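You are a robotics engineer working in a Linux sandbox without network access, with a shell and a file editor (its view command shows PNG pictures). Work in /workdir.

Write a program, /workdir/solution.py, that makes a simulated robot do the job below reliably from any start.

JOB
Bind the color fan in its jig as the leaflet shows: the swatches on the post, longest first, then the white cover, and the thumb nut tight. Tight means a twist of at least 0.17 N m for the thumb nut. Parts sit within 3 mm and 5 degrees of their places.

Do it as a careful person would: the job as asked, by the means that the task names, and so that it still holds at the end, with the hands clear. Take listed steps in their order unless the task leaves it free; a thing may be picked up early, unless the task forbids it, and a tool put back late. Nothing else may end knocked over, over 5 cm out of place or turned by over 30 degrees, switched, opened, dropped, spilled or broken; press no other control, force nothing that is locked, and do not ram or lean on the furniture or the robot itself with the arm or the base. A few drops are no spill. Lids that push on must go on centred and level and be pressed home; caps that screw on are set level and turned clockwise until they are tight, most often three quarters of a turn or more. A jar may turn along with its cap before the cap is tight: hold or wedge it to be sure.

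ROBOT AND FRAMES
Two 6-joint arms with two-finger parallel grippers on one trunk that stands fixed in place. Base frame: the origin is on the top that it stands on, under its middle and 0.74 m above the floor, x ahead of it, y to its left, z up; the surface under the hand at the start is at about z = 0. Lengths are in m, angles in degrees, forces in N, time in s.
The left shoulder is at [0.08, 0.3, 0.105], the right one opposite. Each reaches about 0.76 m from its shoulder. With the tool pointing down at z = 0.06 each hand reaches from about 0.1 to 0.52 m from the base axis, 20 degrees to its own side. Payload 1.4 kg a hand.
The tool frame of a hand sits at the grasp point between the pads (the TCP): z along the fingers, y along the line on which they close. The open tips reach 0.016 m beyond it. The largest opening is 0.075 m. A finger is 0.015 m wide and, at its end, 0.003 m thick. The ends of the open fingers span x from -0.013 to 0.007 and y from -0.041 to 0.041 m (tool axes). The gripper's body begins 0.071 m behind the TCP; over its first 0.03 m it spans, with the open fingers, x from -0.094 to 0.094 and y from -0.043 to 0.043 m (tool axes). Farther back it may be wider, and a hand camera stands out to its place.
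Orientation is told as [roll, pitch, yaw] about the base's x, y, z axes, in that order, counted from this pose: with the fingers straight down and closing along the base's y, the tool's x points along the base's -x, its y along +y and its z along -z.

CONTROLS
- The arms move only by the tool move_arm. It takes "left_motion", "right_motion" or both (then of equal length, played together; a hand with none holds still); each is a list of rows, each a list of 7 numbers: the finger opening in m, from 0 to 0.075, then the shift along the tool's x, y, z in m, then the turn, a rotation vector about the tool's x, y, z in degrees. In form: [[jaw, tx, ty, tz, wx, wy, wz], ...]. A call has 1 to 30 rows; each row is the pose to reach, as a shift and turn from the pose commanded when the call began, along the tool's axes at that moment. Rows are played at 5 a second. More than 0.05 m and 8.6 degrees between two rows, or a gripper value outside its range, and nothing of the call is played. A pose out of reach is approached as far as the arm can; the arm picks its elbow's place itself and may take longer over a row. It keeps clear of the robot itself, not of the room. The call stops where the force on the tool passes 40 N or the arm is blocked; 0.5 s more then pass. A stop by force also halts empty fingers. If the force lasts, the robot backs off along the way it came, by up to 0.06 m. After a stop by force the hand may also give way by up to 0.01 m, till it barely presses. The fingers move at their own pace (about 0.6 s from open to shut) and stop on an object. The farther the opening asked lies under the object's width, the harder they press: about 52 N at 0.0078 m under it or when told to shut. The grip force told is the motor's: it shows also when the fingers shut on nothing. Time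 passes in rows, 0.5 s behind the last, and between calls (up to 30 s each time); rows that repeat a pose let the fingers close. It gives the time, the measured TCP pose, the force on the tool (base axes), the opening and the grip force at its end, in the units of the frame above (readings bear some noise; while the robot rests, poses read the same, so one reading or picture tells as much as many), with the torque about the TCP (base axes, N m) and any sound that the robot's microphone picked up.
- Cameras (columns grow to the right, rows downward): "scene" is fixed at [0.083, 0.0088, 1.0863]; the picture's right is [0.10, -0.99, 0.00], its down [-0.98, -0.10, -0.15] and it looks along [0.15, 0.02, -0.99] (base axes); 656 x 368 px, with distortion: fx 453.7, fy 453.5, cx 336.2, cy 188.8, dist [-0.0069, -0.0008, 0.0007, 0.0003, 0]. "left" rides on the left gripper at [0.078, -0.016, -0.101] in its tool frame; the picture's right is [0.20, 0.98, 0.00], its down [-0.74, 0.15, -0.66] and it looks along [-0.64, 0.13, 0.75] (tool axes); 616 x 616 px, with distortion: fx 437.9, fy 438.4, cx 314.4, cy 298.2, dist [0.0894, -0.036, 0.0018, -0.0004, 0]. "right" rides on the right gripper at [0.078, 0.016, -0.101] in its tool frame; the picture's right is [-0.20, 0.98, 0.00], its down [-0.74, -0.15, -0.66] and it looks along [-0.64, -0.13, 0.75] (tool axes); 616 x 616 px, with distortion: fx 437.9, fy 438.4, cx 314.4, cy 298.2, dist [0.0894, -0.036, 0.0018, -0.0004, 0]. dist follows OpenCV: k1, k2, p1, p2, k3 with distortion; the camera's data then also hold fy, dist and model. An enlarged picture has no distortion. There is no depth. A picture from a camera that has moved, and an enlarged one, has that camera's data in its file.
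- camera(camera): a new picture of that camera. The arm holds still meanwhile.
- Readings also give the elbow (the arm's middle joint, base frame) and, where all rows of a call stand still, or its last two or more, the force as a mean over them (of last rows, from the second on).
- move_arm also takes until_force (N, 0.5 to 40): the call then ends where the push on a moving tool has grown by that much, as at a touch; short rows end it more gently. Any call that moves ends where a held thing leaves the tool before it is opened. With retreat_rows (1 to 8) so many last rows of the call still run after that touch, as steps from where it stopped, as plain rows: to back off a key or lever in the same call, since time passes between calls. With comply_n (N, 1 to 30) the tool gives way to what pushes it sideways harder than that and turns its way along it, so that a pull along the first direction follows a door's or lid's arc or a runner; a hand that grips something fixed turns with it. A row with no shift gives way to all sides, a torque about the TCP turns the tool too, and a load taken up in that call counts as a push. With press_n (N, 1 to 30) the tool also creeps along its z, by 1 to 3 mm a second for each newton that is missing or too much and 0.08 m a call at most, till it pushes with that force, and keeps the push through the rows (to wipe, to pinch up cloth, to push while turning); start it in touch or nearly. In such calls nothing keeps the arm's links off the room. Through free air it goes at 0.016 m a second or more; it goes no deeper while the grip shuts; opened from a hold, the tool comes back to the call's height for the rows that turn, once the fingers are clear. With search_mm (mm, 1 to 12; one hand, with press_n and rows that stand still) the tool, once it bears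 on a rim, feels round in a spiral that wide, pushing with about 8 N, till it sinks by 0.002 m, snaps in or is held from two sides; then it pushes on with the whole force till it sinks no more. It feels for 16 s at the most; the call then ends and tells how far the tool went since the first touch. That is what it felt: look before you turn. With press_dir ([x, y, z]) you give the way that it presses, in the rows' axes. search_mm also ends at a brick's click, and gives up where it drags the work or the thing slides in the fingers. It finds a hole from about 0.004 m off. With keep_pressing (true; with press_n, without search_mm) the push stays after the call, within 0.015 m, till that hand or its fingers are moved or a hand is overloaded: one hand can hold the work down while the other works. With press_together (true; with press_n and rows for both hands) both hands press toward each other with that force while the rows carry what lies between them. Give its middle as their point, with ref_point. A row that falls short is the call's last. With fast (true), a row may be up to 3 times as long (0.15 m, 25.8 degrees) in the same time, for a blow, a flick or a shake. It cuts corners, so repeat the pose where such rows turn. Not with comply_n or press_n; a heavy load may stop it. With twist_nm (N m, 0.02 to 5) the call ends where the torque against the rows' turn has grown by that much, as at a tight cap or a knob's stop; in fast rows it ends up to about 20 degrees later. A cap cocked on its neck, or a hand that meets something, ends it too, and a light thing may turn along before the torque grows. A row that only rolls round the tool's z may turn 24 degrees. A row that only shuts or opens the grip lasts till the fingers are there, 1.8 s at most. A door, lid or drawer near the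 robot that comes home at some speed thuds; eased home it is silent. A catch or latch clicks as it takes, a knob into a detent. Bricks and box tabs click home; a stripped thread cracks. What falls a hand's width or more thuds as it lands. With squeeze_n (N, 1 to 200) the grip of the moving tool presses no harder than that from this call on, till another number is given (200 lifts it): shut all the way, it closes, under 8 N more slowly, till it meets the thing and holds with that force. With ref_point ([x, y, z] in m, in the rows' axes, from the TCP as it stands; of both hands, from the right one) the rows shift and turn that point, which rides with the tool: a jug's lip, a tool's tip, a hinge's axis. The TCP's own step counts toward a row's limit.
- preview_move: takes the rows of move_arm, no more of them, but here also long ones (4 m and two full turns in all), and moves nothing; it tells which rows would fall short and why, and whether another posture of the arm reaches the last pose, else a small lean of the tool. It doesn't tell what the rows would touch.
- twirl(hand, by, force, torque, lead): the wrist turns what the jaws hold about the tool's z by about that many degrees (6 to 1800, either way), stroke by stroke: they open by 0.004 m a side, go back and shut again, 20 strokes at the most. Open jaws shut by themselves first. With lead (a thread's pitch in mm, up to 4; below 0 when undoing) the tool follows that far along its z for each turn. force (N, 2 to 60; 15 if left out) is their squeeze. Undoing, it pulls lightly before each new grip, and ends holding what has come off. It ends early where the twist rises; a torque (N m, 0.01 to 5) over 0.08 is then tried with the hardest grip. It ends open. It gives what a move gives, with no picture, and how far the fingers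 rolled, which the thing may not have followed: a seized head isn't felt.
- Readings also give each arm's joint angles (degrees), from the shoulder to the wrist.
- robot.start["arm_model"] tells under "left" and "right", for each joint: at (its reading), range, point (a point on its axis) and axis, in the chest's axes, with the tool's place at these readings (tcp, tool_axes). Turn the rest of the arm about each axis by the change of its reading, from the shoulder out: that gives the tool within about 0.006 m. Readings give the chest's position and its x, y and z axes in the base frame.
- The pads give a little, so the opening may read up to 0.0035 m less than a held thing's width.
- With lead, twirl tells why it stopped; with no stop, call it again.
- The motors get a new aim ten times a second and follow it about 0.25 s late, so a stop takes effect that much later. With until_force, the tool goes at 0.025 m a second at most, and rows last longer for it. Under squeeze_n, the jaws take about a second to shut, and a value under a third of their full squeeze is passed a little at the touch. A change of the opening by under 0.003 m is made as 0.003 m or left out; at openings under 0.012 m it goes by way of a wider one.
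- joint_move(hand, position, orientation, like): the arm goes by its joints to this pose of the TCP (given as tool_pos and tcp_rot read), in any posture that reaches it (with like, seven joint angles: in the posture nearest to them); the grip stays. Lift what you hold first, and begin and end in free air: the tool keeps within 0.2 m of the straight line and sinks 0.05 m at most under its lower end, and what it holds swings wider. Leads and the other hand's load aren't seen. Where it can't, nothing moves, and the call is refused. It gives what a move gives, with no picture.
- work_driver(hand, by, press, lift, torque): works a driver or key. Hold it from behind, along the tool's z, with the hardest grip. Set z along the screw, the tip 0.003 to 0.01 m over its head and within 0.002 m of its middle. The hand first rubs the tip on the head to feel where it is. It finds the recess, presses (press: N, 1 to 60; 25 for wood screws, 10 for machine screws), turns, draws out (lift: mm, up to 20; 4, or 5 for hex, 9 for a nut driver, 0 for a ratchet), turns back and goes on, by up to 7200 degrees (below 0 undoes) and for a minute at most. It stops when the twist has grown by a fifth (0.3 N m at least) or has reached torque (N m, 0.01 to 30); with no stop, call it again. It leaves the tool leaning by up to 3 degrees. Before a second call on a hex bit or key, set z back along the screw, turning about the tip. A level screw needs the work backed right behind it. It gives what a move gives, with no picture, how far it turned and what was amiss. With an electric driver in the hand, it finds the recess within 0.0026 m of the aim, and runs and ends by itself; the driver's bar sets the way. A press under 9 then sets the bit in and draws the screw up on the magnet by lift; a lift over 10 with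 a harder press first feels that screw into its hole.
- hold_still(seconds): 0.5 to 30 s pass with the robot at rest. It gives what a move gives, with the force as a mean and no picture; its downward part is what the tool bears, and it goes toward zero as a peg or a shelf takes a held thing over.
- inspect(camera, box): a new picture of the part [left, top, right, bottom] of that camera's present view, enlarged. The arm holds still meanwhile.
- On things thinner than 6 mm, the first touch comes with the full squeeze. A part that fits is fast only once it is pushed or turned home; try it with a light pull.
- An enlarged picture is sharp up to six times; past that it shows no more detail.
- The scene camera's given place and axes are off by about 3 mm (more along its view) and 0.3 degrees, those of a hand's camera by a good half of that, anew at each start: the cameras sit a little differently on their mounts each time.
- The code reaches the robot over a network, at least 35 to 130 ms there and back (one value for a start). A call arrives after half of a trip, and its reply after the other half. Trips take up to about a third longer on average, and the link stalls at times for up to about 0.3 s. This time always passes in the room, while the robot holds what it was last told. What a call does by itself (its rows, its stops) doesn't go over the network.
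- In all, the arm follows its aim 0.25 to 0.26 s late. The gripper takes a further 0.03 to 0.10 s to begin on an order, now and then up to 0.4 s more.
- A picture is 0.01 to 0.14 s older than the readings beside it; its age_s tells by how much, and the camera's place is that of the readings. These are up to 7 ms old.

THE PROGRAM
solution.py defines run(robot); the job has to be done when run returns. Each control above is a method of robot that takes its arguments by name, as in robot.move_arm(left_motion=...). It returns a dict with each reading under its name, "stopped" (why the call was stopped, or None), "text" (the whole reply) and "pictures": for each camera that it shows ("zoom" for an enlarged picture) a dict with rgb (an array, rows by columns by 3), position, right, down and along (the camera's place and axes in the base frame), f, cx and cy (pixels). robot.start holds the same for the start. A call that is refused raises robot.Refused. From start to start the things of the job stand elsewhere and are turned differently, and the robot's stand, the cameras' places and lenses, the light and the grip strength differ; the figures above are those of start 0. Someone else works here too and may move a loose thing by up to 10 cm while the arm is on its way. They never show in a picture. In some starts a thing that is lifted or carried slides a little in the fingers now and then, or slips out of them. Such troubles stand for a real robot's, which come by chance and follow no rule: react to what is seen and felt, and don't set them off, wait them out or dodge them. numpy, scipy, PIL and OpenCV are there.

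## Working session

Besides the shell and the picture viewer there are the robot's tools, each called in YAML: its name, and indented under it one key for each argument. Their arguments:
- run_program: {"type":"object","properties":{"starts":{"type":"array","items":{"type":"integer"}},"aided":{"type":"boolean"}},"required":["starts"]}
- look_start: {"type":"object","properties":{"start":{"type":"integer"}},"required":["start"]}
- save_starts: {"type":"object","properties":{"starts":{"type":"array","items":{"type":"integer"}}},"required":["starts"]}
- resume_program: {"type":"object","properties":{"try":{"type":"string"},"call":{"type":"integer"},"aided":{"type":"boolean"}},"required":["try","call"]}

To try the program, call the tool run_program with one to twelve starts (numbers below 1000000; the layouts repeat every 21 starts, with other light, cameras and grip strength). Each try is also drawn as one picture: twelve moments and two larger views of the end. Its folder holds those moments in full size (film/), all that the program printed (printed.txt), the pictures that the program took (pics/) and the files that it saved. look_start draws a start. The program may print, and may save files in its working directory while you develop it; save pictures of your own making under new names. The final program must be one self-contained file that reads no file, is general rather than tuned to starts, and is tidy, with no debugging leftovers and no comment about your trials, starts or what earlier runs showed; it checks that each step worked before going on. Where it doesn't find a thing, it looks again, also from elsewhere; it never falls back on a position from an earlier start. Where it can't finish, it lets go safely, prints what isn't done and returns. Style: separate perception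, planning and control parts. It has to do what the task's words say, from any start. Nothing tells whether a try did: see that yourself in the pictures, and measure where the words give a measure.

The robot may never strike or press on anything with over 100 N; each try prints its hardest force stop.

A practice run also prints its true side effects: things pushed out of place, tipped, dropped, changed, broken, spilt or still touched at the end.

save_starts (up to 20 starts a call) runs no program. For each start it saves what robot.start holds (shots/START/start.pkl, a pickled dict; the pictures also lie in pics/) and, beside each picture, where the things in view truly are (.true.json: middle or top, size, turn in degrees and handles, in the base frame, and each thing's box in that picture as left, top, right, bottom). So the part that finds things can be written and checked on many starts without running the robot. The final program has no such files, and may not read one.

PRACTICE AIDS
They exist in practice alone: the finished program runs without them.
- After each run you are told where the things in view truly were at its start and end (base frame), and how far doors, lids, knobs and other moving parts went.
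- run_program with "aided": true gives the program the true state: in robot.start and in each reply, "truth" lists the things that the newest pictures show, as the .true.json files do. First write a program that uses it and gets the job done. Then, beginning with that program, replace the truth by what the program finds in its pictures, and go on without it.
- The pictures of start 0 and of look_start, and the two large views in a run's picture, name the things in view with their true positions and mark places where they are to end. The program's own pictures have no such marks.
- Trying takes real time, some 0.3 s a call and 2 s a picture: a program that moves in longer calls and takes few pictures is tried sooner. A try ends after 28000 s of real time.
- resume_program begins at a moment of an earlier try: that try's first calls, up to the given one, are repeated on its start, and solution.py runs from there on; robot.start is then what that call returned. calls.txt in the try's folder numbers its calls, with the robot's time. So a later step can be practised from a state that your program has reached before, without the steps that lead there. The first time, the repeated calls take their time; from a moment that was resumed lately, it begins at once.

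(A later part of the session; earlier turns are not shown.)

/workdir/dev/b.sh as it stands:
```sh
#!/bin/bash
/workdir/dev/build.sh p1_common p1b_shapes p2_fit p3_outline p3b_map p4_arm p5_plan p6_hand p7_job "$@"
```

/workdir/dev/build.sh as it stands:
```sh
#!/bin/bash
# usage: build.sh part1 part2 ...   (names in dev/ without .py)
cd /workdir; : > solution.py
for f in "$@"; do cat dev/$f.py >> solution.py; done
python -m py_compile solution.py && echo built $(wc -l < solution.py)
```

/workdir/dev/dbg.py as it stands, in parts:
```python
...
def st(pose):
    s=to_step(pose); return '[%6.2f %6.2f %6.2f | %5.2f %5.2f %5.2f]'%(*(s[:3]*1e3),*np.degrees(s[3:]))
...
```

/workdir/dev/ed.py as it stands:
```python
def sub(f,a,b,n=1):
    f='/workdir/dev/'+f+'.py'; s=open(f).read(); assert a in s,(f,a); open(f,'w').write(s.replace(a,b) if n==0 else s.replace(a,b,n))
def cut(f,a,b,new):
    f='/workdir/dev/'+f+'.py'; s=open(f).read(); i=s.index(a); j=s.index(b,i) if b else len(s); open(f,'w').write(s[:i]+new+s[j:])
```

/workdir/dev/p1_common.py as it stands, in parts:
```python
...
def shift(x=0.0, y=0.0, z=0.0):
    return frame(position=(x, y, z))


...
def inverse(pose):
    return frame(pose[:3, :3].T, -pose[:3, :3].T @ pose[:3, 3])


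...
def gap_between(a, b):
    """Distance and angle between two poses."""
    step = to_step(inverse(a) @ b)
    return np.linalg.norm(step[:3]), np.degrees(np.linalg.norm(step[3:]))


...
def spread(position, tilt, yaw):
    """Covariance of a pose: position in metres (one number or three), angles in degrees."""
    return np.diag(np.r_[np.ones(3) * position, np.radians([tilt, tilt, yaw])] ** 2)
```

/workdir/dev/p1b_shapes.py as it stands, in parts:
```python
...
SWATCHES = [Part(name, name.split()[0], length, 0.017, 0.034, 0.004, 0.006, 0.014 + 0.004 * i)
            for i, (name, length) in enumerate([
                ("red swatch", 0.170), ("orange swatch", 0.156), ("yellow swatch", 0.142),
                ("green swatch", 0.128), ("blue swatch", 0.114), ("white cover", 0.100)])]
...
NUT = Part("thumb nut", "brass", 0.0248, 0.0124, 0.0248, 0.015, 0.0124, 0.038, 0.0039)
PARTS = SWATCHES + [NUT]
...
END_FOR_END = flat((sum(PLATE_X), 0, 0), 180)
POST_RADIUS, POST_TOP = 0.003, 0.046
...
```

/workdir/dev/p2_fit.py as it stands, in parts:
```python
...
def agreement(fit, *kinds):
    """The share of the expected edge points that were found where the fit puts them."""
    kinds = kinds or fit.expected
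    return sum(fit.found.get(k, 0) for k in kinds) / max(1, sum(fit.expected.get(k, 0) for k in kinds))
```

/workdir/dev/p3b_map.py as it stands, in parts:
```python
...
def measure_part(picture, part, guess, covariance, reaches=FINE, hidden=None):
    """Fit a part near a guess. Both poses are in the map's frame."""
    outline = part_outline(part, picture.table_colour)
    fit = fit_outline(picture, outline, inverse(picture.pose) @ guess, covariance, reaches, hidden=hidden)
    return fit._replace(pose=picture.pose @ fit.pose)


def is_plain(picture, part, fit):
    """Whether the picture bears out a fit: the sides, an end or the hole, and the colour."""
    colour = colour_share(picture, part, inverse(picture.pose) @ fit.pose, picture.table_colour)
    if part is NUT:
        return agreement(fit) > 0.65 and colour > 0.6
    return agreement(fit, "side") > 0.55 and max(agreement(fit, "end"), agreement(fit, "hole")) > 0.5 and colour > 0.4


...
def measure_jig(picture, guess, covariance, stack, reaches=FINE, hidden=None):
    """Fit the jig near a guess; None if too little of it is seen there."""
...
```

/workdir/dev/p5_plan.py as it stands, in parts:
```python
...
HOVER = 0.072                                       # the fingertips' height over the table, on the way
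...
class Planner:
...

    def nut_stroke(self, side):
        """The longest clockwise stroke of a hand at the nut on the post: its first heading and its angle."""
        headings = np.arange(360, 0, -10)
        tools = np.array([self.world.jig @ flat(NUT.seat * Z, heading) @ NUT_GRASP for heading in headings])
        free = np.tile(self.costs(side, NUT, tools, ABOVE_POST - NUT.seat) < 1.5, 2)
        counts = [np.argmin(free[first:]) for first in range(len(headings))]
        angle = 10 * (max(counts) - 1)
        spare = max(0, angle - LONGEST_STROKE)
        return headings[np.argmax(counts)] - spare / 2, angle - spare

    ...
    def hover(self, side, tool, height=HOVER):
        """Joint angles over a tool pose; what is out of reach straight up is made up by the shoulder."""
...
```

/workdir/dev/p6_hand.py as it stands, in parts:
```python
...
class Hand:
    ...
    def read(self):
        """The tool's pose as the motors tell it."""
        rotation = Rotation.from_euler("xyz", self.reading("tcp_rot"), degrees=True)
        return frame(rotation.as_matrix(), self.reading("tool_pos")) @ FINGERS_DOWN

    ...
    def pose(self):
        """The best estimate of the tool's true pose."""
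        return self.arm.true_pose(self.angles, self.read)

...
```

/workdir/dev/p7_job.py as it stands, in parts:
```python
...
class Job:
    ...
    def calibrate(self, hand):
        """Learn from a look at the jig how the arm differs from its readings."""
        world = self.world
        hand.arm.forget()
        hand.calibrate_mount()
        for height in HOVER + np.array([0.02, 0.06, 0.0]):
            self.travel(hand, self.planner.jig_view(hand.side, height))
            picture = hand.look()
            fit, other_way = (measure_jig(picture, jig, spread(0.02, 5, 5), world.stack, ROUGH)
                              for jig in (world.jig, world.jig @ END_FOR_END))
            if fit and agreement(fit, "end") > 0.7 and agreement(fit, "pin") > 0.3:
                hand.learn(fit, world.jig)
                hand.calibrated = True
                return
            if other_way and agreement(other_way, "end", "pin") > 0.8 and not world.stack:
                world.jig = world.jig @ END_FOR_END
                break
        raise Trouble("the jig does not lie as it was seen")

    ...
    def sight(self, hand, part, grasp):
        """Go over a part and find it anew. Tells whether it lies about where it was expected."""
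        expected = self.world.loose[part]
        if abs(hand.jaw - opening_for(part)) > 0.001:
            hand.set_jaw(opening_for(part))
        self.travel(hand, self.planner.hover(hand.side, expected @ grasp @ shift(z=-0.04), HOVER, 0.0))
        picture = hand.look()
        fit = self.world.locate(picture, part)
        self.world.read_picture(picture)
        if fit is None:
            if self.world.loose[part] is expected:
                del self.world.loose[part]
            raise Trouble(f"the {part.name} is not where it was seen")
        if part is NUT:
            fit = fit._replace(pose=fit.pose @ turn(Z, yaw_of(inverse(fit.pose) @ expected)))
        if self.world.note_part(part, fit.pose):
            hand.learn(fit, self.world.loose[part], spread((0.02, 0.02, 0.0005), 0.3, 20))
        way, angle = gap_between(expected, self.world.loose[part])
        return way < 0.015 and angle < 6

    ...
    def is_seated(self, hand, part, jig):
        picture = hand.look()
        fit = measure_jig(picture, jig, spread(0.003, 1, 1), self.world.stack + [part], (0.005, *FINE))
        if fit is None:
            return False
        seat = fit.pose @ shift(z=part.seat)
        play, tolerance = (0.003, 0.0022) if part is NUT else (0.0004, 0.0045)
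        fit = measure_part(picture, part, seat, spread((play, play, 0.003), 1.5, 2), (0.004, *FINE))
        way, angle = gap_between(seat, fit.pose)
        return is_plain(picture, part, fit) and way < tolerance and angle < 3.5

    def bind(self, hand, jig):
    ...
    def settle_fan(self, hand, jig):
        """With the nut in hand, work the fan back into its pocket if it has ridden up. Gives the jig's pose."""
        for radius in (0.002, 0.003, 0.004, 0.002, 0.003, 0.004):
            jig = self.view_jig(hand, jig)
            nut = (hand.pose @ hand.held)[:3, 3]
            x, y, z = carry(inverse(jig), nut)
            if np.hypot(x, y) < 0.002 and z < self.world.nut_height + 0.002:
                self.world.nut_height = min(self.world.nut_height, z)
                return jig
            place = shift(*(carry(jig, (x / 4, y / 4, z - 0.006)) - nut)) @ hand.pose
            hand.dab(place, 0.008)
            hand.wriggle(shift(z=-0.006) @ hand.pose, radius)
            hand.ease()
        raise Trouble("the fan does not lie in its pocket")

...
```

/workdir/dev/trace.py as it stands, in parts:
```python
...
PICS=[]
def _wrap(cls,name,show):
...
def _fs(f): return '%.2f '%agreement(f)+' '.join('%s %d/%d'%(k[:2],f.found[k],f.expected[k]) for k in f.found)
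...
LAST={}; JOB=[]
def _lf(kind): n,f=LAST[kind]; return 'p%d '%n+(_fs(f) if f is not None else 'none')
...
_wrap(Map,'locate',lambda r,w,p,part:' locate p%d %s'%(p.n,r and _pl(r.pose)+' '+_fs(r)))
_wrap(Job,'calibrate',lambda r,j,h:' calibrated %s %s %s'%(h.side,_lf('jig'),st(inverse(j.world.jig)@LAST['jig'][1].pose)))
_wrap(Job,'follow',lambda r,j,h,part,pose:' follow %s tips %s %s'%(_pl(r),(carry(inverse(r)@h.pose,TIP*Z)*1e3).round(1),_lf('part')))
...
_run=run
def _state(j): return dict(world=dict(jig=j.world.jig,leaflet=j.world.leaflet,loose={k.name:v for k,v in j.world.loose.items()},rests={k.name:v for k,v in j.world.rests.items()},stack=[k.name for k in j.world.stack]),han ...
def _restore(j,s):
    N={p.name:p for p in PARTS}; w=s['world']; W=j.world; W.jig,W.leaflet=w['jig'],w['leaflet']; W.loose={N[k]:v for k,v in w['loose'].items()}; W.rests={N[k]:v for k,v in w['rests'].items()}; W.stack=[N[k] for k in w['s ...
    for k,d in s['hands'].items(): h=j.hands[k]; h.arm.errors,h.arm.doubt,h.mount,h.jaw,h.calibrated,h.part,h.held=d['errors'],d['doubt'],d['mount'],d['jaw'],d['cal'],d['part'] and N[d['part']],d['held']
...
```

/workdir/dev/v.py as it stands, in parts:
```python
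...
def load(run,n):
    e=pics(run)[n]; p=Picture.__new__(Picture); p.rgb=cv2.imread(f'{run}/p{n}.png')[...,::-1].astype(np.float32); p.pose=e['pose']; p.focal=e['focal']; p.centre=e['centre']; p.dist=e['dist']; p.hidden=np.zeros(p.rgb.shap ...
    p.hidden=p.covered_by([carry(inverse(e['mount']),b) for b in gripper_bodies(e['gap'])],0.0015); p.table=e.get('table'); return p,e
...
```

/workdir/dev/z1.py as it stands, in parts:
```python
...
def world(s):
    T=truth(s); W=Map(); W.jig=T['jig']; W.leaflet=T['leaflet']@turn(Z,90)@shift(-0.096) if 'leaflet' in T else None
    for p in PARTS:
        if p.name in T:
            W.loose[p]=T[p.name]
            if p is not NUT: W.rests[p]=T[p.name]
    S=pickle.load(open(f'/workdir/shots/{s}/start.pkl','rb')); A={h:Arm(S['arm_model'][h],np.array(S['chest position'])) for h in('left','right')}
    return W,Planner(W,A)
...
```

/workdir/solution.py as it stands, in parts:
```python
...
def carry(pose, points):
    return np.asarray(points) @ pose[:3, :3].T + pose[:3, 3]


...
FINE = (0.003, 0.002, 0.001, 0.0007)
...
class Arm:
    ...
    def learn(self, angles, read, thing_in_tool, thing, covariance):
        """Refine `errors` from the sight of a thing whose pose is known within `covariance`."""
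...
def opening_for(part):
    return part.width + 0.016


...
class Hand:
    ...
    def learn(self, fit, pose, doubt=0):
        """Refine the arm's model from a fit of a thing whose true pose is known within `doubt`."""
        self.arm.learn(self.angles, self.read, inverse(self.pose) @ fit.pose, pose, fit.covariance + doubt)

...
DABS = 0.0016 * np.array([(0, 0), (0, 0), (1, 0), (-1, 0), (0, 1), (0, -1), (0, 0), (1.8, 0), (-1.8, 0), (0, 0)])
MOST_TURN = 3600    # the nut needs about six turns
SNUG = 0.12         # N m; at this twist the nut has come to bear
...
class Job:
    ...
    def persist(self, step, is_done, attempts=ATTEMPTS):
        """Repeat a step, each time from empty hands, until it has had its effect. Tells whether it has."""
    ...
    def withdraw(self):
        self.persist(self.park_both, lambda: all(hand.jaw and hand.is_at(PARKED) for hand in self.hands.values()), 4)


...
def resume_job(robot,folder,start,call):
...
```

```bash
cd /workdir; python - <<'E'
exec(open('/workdir/dev/ed.py').read())
sub('p7_job','self.planner.hover(hand.side, expected @ grasp @ shift(z=-0.04), HOVER, 0.0)','self.planner.part_view(hand.side, expected @ grasp)')
sub('p5_plan','''    def nut_stroke(self, side):''','''    def part_view(self, side, tool):
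        """Joint angles over a grasp; a leaning hand is drawn back, to keep the part in its camera's view."""
        return self.hover(side, shift(*-0.04 * tool[:2, 2]) @ tool)

    def nut_stroke(self, side):''')
sub('trace',"rests={k.name:v for k,v in j.world.rests.items()},","rests={k.name:v for k,v in j.world.rests.items()},nut_height=j.world.nut_height,")
sub('trace',"W.stack=[N[k] for k in w['stack']]","W.stack=[N[k] for k in w['stack']]; W.nut_height=w.get('nut_height',POST_TOP)")
sub('trace',"""' calibrated %s %s %s'%(h.side,_lf('jig'),st(inverse(j.world.jig)@LAST['jig'][1].pose))""","""' calibrated %s p%d %s %s'%(h.side,len(PICS)-1,_fs(LAST['learn']),st(inverse(j.world.jig)@LAST['learn'].pose))""")
sub('trace',"_wrap(Job,'calibrate'","_wrap(Hand,'learn',lambda r,h,fit,*a:LAST.update(learn=fit))\n_wrap(Job,'calibrate'")
E
cat > dev/s6.py <<'E'
import re
exec(open('/workdir/dev/v.py').read().split("if __name__")[0])
def fs(f): return 'None' if f is None else '%.2f '%agreement(f)+' '.join('%s %d/%d'%(k[:2],f.found[k],f.expected[k]) for k in f.found)
for run in sorted(glob.glob('/workdir/runs/02[23]_*')):
    L=open(run+'/log.txt').read(); S=pickle.load(open(run+'/states.pkl','rb')); jig=S[min(S)]['world']['jig']
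    for n in re.findall(r'calibrated \w+ p(\d+)',L):
        p,e=load(run,int(n)); a,b=(measure_jig(p,j,spread(0.02,5,5),SWATCHES[:e['stack']],ROUGH) for j in (jig,jig@END_FOR_END))
        print(run[-11:],n,fs(a),'|',fs(b))
    m=re.findall(r'SEATED \w+ thumb nut .*\] p(\d+)',L)
    if m:
        p,e=load(run,int(m[-1])); f=measure_jig(p,dict(e['fits'])['jig'],spread(0.003,1,1),PARTS,(0.005,*FINE)); seat=f.pose@shift(z=NUT.seat)
        f=measure_part(p,NUT,seat,spread(0.003,1.5,2),(0.004,*FINE)); print('    nut',st(inverse(seat)@f.pose),'%.2f'%(gap_between(seat,f.pose)[0]*1e3),is_plain(p,NUT,f))
E
python dev/s6.py
```

```text
022_start11 0 0.97 en 107/115 pi 32/32 po 120/126 si 138/138 | 0.90 en 107/115 pi 5/32 po 120/126 si 138/138
022_start11 25 0.92 en 71/77 pi 19/32 si 128/128 | 0.78 en 51/58 pi 16/31 po 1/2 si 100/124
    nut [ -0.57   0.43  -0.46 |  0.09 -0.12  0.13] 0.85 True
022_start12 0 0.96 en 77/77 pi 28/32 po 64/71 si 87/87 | 0.88 en 77/77 pi 6/32 po 64/71 si 87/87
022_start12 11 1.00 en 77/77 pi 27/27 po 24/24 si 136/136 | 0.88 en 77/77 pi 6/28 po 4/12 si 136/136
    nut [ -0.11   0.22  -0.25 | -0.16 -0.52 -0.22] 0.35 True
022_start15 0 0.96 en 77/77 pi 28/32 po 68/75 si 92/92 | 0.89 en 77/77 pi 9/32 po 67/75 si 92/92
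    nut [ -0.37   0.30  -1.28 |  0.39 -0.55 -0.07] 1.36 True
022_start16 0 0.97 en 77/77 pi 30/32 po 61/68 si 82/82 | 0.91 en 77/77 pi 16/32 po 61/68 si 82/82
022_start16 11 1.00 en 153/154 pi 29/29 po 25/25 si 152/152 | 0.88 en 153/154 pi 4/29 po 6/25 si 152/152
    nut [ -0.66   0.09  -1.22 |  0.45 -0.52 -0.08] 1.39 True
/022_start2 0 0.95 en 77/77 pi 26/32 po 68/75 si 92/92 | 0.89 en 77/77 pi 10/32 po 68/75 si 92/92
/022_start2 15 1.00 en 109/109 pi 28/29 po 27/27 si 148/148 | 0.87 en 109/109 pi 8/29 po 7/25 si 148/148
    nut [ -0.30   0.21  -0.67 | -0.04 -0.53  0.06] 0.77 True
/022_start4 0 0.97 en 77/77 pi 30/32 po 64/71 si 87/87 | 0.89 en 77/77 pi 9/32 po 64/71 si 87/87
/022_start4 12 1.00 en 77/77 pi 25/25 po 24/24 si 135/135 | 0.91 en 77/77 pi 8/25 po 5/9 si 135/135
    nut [ -0.20   0.15  -0.79 |  0.23 -0.13  0.04] 0.83 True
/022_start5 0 0.95 en 100/111 pi 32/32 po 119/126 si 103/103 | 0.88 en 101/111 pi 5/32 po 119/126 si 103/103
/022_start5 19 1.00 en 93/93 pi 31/32 po 15/15 si 145/145 | 0.90 en 84/84 pi 9/32 po 20/25 si 145/145
/022_start6 0 0.95 en 77/77 pi 25/32 po 69/75 si 92/92 | 0.89 en 77/77 pi 9/32 po 69/75 si 91/91
/022_start6 11 1.00 en 94/94 pi 22/22 po 26/26 si 145/145 | 0.91 en 93/94 pi 2/23 po 21/25 si 145/145
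    nut [ -0.02   0.29  -0.79 |  0.24 -0.06  0.10] 0.84 True
/022_start8 0 0.97 en 77/77 pi 30/32 po 67/74 si 91/91 | 0.90 en 77/77 pi 13/32 po 67/74 si 89/89
/022_start8 11 1.00 en 144/144 pi 31/32 po 27/27 si 136/136 | 0.89 en 144/144 pi 11/31 po 8/25 si 136/136
    nut [ -0.44   0.37  -0.57 |  0.17 -0.54 -0.20] 0.81 True
/022_start9 0 0.95 en 140/154 pi 32/32 po 118/126 si 125/125 | 0.89 en 140/154 pi 6/32 po 118/126 si 125/125
    nut [ -0.25   0.22  -1.12 |  0.17 -0.47 -0.03] 1.17 True
/023_start1 0 0.96 en 77/77 pi 30/32 po 60/67 si 81/81 | 0.90 en 77/77 pi 13/32 po 60/67 si 81/81
/023_start1 11 0.99 en 105/106 pi 28/29 po 27/27 si 149/149 | 0.90 en 106/106 pi 3/29 po 19/25 si 149/149
    nut [  2.47  -0.55  -0.06 |  0.05 -0.83  0.15] 2.53 True
023_start11 0 0.97 en 108/115 pi 32/32 po 121/126 si 136/136 | 0.90 en 107/115 pi 4/32 po 121/126 si 136/136
    nut [  0.39  -0.69   0.57 | -0.13  0.31  0.18] 0.97 True
023_start14 0 0.95 en 77/77 pi 26/32 po 68/75 si 91/91 | 0.90 en 77/77 pi 12/32 po 68/75 si 91/91
023_start14 35 1.00 en 121/121 pi 32/32 po 26/26 si 146/146 | 0.75 en 84/112 pi 6/32 po 0/25 si 147/147
023_start18 0 0.96 en 128/139 pi 32/32 po 121/126 si 111/111 | 0.90 en 128/139 pi 7/32 po 121/126 si 111/111
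    nut [  0.47  -0.64   0.46 | -0.16  0.32 -0.38] 0.92 True
/023_start5 0 0.97 en 96/102 pi 32/32 po 120/126 si 103/103 | 0.89 en 97/102 pi 4/32 po 120/126 si 103/103
/023_start8 0 0.96 en 77/77 pi 28/32 po 67/74 si 91/91 | 0.89 en 77/77 pi 8/32 po 67/74 si 91/91
/023_start8 11 1.00 en 144/144 pi 28/29 po 26/26 si 136/136 | 0.88 en 144/144 pi 7/29 po 8/25 si 136/136
    nut [ -0.30  -0.70  -0.28 | -0.09  0.17  0.22] 0.81 True
```

```bash
cd /workdir; grep -h "SEATED True [roygbw]" runs/02[23]*/log.txt | sed 's/.*\[\(.*\)\].*/\1/; s/|//' | python -c "
import sys,numpy as np
a=np.loadtxt(sys.stdin); print(len(a),np.percentile(np.hypot(a[:,0],a[:,1]),[50,90,100]),np.percentile(a[:,2],[0,10,50,90,100]))"
python - <<'E'
exec(open('/workdir/dev/ed.py').read())
sub('p7_job','''            fit, other_way = (measure_jig(picture, jig, spread(0.02, 5, 5), world.stack, ROUGH)
                              for jig in (world.jig, world.jig @ END_FOR_END))
            if fit and agreement(fit, "end") > 0.7 and agreement(fit, "pin") > 0.3:
                hand.learn(fit, world.jig)
                hand.calibrated = True
                return
            if other_way and agreement(other_way, "end", "pin") > 0.8 and not world.stack:
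                world.jig = world.jig @ END_FOR_END
                break
''','''            fits = [measure_jig(picture, jig, spread(0.02, 5, 5), world.stack, ROUGH)
                    for jig in (world.jig, world.jig @ END_FOR_END)]
            pins = [agreement(fit, "pin") if fit else 0.0 for fit in fits]
            if pins[1] > max(pins[0] + 0.3, 0.7) and not world.stack:
                world.jig = world.jig @ END_FOR_END
                break
            if fits[0] and agreement(fits[0], "end", "pin") > 0.7:
                hand.learn(fits[0], world.jig)
                hand.calibrated = True
                return
''')
sub('p7_job','''        play, tolerance = (0.003, 0.0022) if part is NUT else (0.0004, 0.0045)
        fit = measure_part(picture, part, seat, spread((play, play, 0.003), 1.5, 2), (0.004, *FINE))
        way, angle = gap_between(seat, fit.pose)
        return is_plain(picture, part, fit) and way < tolerance and angle < 3.5
''','''        play = 0.003 if part is NUT else 0.0004
        fit = measure_part(picture, part, seat, spread((play, play, 0.003), 1.5, 2), (0.004, *FINE))
        x, y, z = carry(inverse(seat), fit.pose[:3, 3])
        across, upward = (OFF_POST, 0.0022) if part is NUT else (0.003, 0.004)
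        return is_plain(picture, part, fit) and gap_between(seat, fit.pose)[1] < 3.5 \\
            and np.hypot(x, y) < across and abs(z) < upward
''')
sub('p7_job','np.hypot(x, y) < 0.002 and z <','np.hypot(x, y) < OFF_POST and z <')
sub('p7_job','''MOST_TURN =''','''OFF_POST = 0.0017   # a nut on the post lies farther off its place only when the fan is out of its pocket
MOST_TURN =''')
E
cat > dev/e12.py <<'E'

def _run(robot):
    j,s=resume_job(robot.r,'023_start1',1,240); h=j.hands['left']; h.part=None; h.jaw=opening_for(NUT); h.aim=h.read
    j.world.nut_height=0.0388; j.world.loose[NUT]=j.world.jig@shift(z=0.04)
    print(j.persist(functools.partial(j.try_part,NUT),lambda:NUT in j.world.stack,4)); j.withdraw()
E
dev/b.sh dbg trace e12; python -c "import ast;ast.parse(open('solution.py').read())"; sed -n 425,429p runs/023_start1/calls.txt | cut -c1-100
```

```text
89 [0.4570558  0.78297484 1.16777566] [-0.14   0.118  0.57   1.482  2.54 ]
built 2077
425 587.9 s move_arm
426 589.2 s move_arm
427 591.8 s move_arm
428 591.9 s camera
429 592.9 s move_arm
```

resume_program:
  try: "023_start1"
  call: 427

```text
start 1: the program ran to its end; ended at 746 s after 108 calls; force stops 0; side effects: none; picture: runs/024_start1/film.png
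truly, at the start (base frame, m): red swatch middle [0.301, -0.375, 0.014], turned -92.0 degrees; orange swatch middle [0.438, 0.213, 0.014], turned -60.0 degrees; yellow swatch middle [0.321, 0.144, 0.014], turned -60.0 degrees; green swatch middle [0.369, -0.377, 0.014], turned -92.0 degrees; blue swatch middle [0.38, 0.178, 0.014], turned -60.0 degrees; fan front cover middle [0.233, -0.373, 0.014], turned -92.0 degrees; thumb nut middle [0.132, -0.003, 0.008], turned -165.0 degrees; drying rest middle [0.38, 0.178, 0.006], turned -60.0 degrees; drying rest middle [0.301, -0.375, 0.006], turned -92.0 degrees; fan leaflet middle [0.585, -0.186, 0.133], turned -103.0 degrees; fan back cover middle [0.318, -0.1, 0.028], turned -90.0 degrees
truly, at the end (base frame, m): red swatch middle [0.318, -0.093, 0.016], turned -90.0 degrees; orange swatch middle [0.318, -0.086, 0.02], turned -90.0 degrees; yellow swatch middle [0.318, -0.079, 0.024], turned -90.0 degrees; green swatch middle [0.318, -0.072, 0.028], turned -90.0 degrees; blue swatch middle [0.318, -0.065, 0.032], turned -90.0 degrees; fan front cover middle [0.318, -0.058, 0.036], turned -90.0 degrees; thumb nut middle [0.318, -0.025, 0.045], turned -45.0 degrees; drying rest middle [0.301, -0.375, 0.006], turned -92.0 degrees
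 SEATED True thumb nut [  0.17   0.24  -0.79 |  0.03 -0.27 -0.00] p28 0.93 br 19/19 ho 19/24 si 63/66 t=736
True
real time 983
```

```bash
cd /workdir; cut -c1-200 runs/024_start1/log.txt | grep -v "^ follow" | head -50
```

```text
#1 PLAN thumb nut right x0 h130 p-0 r0 d-3.9 
 locate p0 (312 -11 41.3 y-90.2 l0.1) 0.96 br 19/19 ho 24/24 si 62/66
 #15 post [ -7.69   0.31  41.48 |  0.79  0.23 -129.95] lag [ 2.1 -0.5  0.9] held [-0.3  0.  18.6] jig [ 0.4 -0.9 -0. ] | p5 1.00 br 13/13 ho 24/24 si 29/29 | p5 0.97 en 36/38 pi 16/16 po 0/1 si 54/54
TIGHTEN at 15 [ -7.69   0.31  41.48 |  0.79  0.23 -129.95] lag [ 2.1 -0.5  0.9]
 #17 post [ -7.72   0.31  41.47 |  0.82  0.23 -129.94] lag [ 2.1 -0.4  2.2] held [-0.3  0.  18.6] jig [ 0.3 -0.9 -0. ] | p6 1.00 br 13/13 ho 24/24 si 29/29 | p6 0.97 en 36/38 pi 16/16 po 0/1 si 54/54
 #18 dabbed [ -5.34   0.70  40.73 |  0.54  1.06 -129.94] lag [2.7 2.8 7.4]
 #19 wriggled [ -5.25   0.81  40.84 |  0.48  1.18 -129.84] lag [2.9 2.7 8.3]
 #21 post [ -5.65  -0.71  41.38 |  0.56  0.94 -129.61] lag [2.4 1.6 2.7] held [-0.3  0.  18.6] jig [ 2.1 -0.  -0.1] | p7 0.98 br 13/13 ho 23/24 si 29/29 | p7 0.99 en 37/38 pi 16/16 po 1/1 si 56/56
 #22 dabbed [ -2.21  -0.93  41.29 |  0.98  0.74 -129.31] lag [1.8 2.5 8.1]
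 #23 wriggled [ -1.90  -0.89  41.43 |  0.70  1.02 -129.31] lag [1.8 2.1 8.3]
 #25 post [ -1.73  -1.41  41.63 |  0.83  0.88 -129.25] lag [1.6 2.  2.4] held [-0.3  0.  18.6] jig [ 2.   0.3 -0.1] | p8 1.00 br 13/13 ho 24/24 si 29/29 | p8 1.00 en 39/39 pi 16/16 si 59/59
 #26 dabbed [ -0.08  -0.74  41.11 |  0.90  0.49 -129.45] lag [1.4 1.7 7.7]
 #27 wriggled [ -0.03  -0.39  41.15 |  0.78  0.71 -129.35] lag [1.8 1.6 8.2]
 #29 post [  0.18  -0.78  41.45 |  0.78  0.62 -129.39] lag [1.7 1.3 2.7] held [-0.3  0.  18.6] jig [2.1 0.6 0.1] | p9 1.00 br 13/13 ho 24/24 si 29/29 | p9 1.00 en 40/40 pi 16/16 si 60/60
 #30 dabbed [ -0.21  -1.47  40.88 |  1.01  0.18 -129.29] lag [0.6 1.7 7.7]
 #31 wriggled [  0.24  -0.86  40.94 |  1.06  0.63 -129.29] lag [1.1 1.1 8.2]
 #33 post [  0.69  -0.72  41.45 |  1.07  0.59 -129.36] lag [1.1 0.9 2.7] held [-0.3  0.  18.6] jig [1.9 0.4 0.1] | p10 1.00 br 13/13 ho 24/24 si 29/29 | p10 1.00 en 40/40 pi 16/16 po 1/1 si 60/60
 #34 dabbed [  0.30  -0.28  40.68 |  1.03  0.15 -129.55] lag [1.1 0.8 7.5]
 #35 wriggled [  0.41  -0.40  40.94 |  1.19  0.65 -129.36] lag [0.9 0.7 8.4]
 #37 post [  0.57  -0.21  41.49 |  1.20  0.65 -129.32] lag [0.8 0.3 2.3] held [-0.3  0.  18.6] jig [ 2.1  0.1 -0.4] | p11 1.00 br 13/13 ho 24/24 si 29/29 | p11 1.00 en 40/40 pi 16/16 po 1/1 si 60/60
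 #38 dabbed [  0.97  -0.18  41.05 |  0.99  0.26 -129.41] lag [ 0.9 -0.6  7.8]
 #39 wriggled [  0.75   0.09  41.18 |  1.09  0.60 -129.42] lag [ 1.1 -0.4  8.3]
Trouble: the fan does not lie in its pocket.
#43 PLAN thumb nut right x0 h140 p-0 r0 d-3.9 
 locate p12 (312 -20 41.6 y-88.9 l0.4) 0.93 br 18/18 ho 20/24 si 62/66
 gripped z 41.3
 #56 post [  0.82  -0.46  41.00 |  0.55 -0.40 -139.45] lag [0.4 2.  0.3] held [ 0.6  0.  18.6] jig [ 1.4  0.5 -0. ] | p17 0.91 br 13/13 ho 19/24 si 30/31 | p17 1.00 en 38/38 pi 16/16 si 61/61
TIGHTEN at 56 [  0.82  -0.46  41.00 |  0.55 -0.40 -139.45] lag [0.4 2.  0.3]
 #58 post [  0.88  -0.49  41.05 |  0.43 -0.23 -139.43] lag [0.2 2.  1.6] held [ 0.6  0.  18.6] jig [ 1.3  0.4 -0.1] | p18 0.91 br 13/13 ho 19/24 si 30/31 | p18 1.00 en 38/38 pi 16/16 si 61/61
 #59 dabbed [  1.74  -1.16  40.51 |  0.62 -0.71 -139.33] lag [-0.8  0.5  7.1]
 #60 wriggled [  2.02  -0.82  40.57 |  0.66 -0.13 -139.44] lag [-0.6  0.2  7.6]
 #62 post [  2.09  -0.75  41.03 |  0.76 -0.06 -139.42] lag [-0.4 -0.1  2. ] held [ 0.6  0.  18.6] jig [ 1.5  0.5 -0.1] | p19 0.93 br 13/13 ho 20/24 si 30/31 | p19 1.00 en 40/40 pi 16/16 si 61/61
 #63 dabbed [ -0.24  -0.77  40.37 |  0.62 -0.41 -139.32] lag [-0.9  0.6  6.9]
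 #64 wriggled [ -1.12  -0.33  37.38 |  0.64 -0.12 -139.22] lag [-0.5  1.4  4.6]
 #66 post [ -0.67   0.01  37.61 |  0.64 -0.15 -139.32] lag [-0.2  1.   1.9] held [ 0.6  0.  18.6] jig [ 1.4  0.5 -0. ] | p20 0.96 br 13/13 ho 22/24 si 30/31 | p20 1.00 en 39/39 pi 16/16 si 60/60
 #71 screw 180 met False free [0.1]
 gripped z 37.4
 #78 post [ -0.59   0.24  37.49 |  0.48  0.09 -135.25] lag [ 0.6  0.2 -3.4] held [-0.8  0.  18.8] jig [ 0.6 -0.8 -0.1] | p24 0.92 br 13/13 ho 19/24 si 29/29 | p24 1.00 en 43/43 pi 16/16 si 59/59
 #82 screw 180 met True free [0.1]
 gripped z 36.9
 #87 post [  0.15  -0.21  37.04 |  0.21  0.06 -134.79] lag [ 1.2  0.3 -1. ] held [-0.1  0.  18.9] jig [ 0.5 -0.3 -0.2] | p27 0.97 br 13/13 ho 22/24 si 29/29 | p27 1.00 en 44/44 pi 16/16 si 60/60
 #103 STRAIN 0.34 free [0.1]
 SEATED True thumb nut [  0.17   0.24  -0.79 |  0.03 -0.27 -0.00] p28 0.93 br 19/19 ho 19/24 si 63/66 t=736
True
real time 983
```

```bash
cd /workdir; python - <<'E'
exec(open('/workdir/dev/ed.py').read())
sub('p7_job','for radius in (0.002, 0.003, 0.004, 0.002, 0.003, 0.004):','for radius in (0.004, 0.006, 0.005) * 3:')
E
dev/b.sh dbg trace e12
```

```text
built 2077
```

resume_program:
  try: "023_start1"
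  call: 427

```text
start 1: the program ran to its end; ended at 696 s after 68 calls; force stops 0; side effects: none; picture: runs/025_start1/film.png
truly, at the start (base frame, m): red swatch middle [0.301, -0.375, 0.014], turned -92.0 degrees; orange swatch middle [0.438, 0.213, 0.014], turned -60.0 degrees; yellow swatch middle [0.321, 0.144, 0.014], turned -60.0 degrees; green swatch middle [0.369, -0.377, 0.014], turned -92.0 degrees; blue swatch middle [0.38, 0.178, 0.014], turned -60.0 degrees; fan front cover middle [0.233, -0.373, 0.014], turned -92.0 degrees; thumb nut middle [0.132, -0.003, 0.008], turned -165.0 degrees; drying rest middle [0.38, 0.178, 0.006], turned -60.0 degrees; drying rest middle [0.301, -0.375, 0.006], turned -92.0 degrees; fan leaflet middle [0.585, -0.186, 0.133], turned -103.0 degrees; fan back cover middle [0.318, -0.1, 0.028], turned -90.0 degrees
truly, at the end (base frame, m): red swatch middle [0.318, -0.093, 0.016], turned -90.0 degrees; orange swatch middle [0.318, -0.086, 0.02], turned -90.0 degrees; yellow swatch middle [0.318, -0.079, 0.024], turned -90.0 degrees; green swatch middle [0.318, -0.072, 0.028], turned -90.0 degrees; blue swatch middle [0.318, -0.065, 0.032], turned -90.0 degrees; fan front cover middle [0.318, -0.058, 0.036], turned -90.0 degrees; thumb nut middle [0.318, -0.025, 0.045], turned -48.0 degrees; drying rest middle [0.301, -0.375, 0.006], turned -92.0 degrees
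 SEATED True thumb nut [  0.14   0.26  -0.75 |  0.27 -0.23 -0.06] p15 0.94 br 19/19 ho 20/24 si 63/66 t=687
True
real time 953
```

```bash
cd /workdir; cut -c1-75 runs/025_start1/log.txt | grep -v "^ follow" | head -40
```

```text
#1 PLAN thumb nut right x0 h130 p-0 r0 d-3.9 
 locate p0 (312 -12 41.5 y-90.0 l0.4) 0.96 br 19/19 ho 24/24 si 62/66
 #13 post [ -7.32  -0.52  41.41 |  0.28 -0.24 -130.17] lag [ 1.  -1.5  0.7]
TIGHTEN at 13 [ -7.32  -0.52  41.41 |  0.28 -0.24 -130.17] lag [ 1.  -1.5  
 #15 post [ -7.35  -0.52  41.39 |  0.31 -0.23 -130.17] lag [ 0.8 -1.2  1.5]
 #16 dabbed [ -5.04   0.27  40.82 |  0.09  0.50 -130.17] lag [1.2 1.8 7.2]
 #17 wriggled [ -5.10   0.28  40.86 | -0.13  0.66 -130.07] lag [1.3 1.9 7.7
 #19 post [ -5.91  -0.58  41.28 | -0.14  0.55 -129.82] lag [1.5 1.2 2.4] he
 #20 dabbed [ -3.34  -0.55  40.91 | -0.03  0.33 -129.82] lag [1.3 3.1 7.4]
 #21 wriggled [ -2.17   0.60  40.89 | -0.56  0.61 -129.51] lag [2.5 1.8 7.6
 #23 post [ -1.84   0.45  41.24 | -0.61  0.41 -129.53] lag [2.1 1.6 1.9] he
 #24 dabbed [ -0.15  -0.11  37.60 | -0.32  0.14 -129.63] lag [2.  1.5 4.1]
 #25 wriggled [ -0.65  -0.01  37.58 | -0.51  0.75 -129.63] lag [2.  1.9 7.6
 #27 post [ -0.15  -0.26  37.98 | -0.38  0.63 -129.64] lag [1.2 2.  1.9] he
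 #32 screw 180 met False free [0.1]
 gripped z 37.7
 #37 post [ -0.11  -0.21  37.48 |  0.20  0.67 -133.90] lag [ 2.8 -0.1  1.1]
 #41 screw 180 met True free [0.1]
 gripped z 37.3
 #46 post [  0.18  -0.81  37.20 |  0.20  0.09 -134.38] lag [-0.6 -1.   0.6]
 #63 STRAIN 0.35 free [0.1]
 SEATED True thumb nut [  0.14   0.26  -0.75 |  0.27 -0.23 -0.06] p15 0.94 
True
real time 953
```

```bash
cd /workdir; dev/b.sh dbg trace
```

```text
built 2072
```

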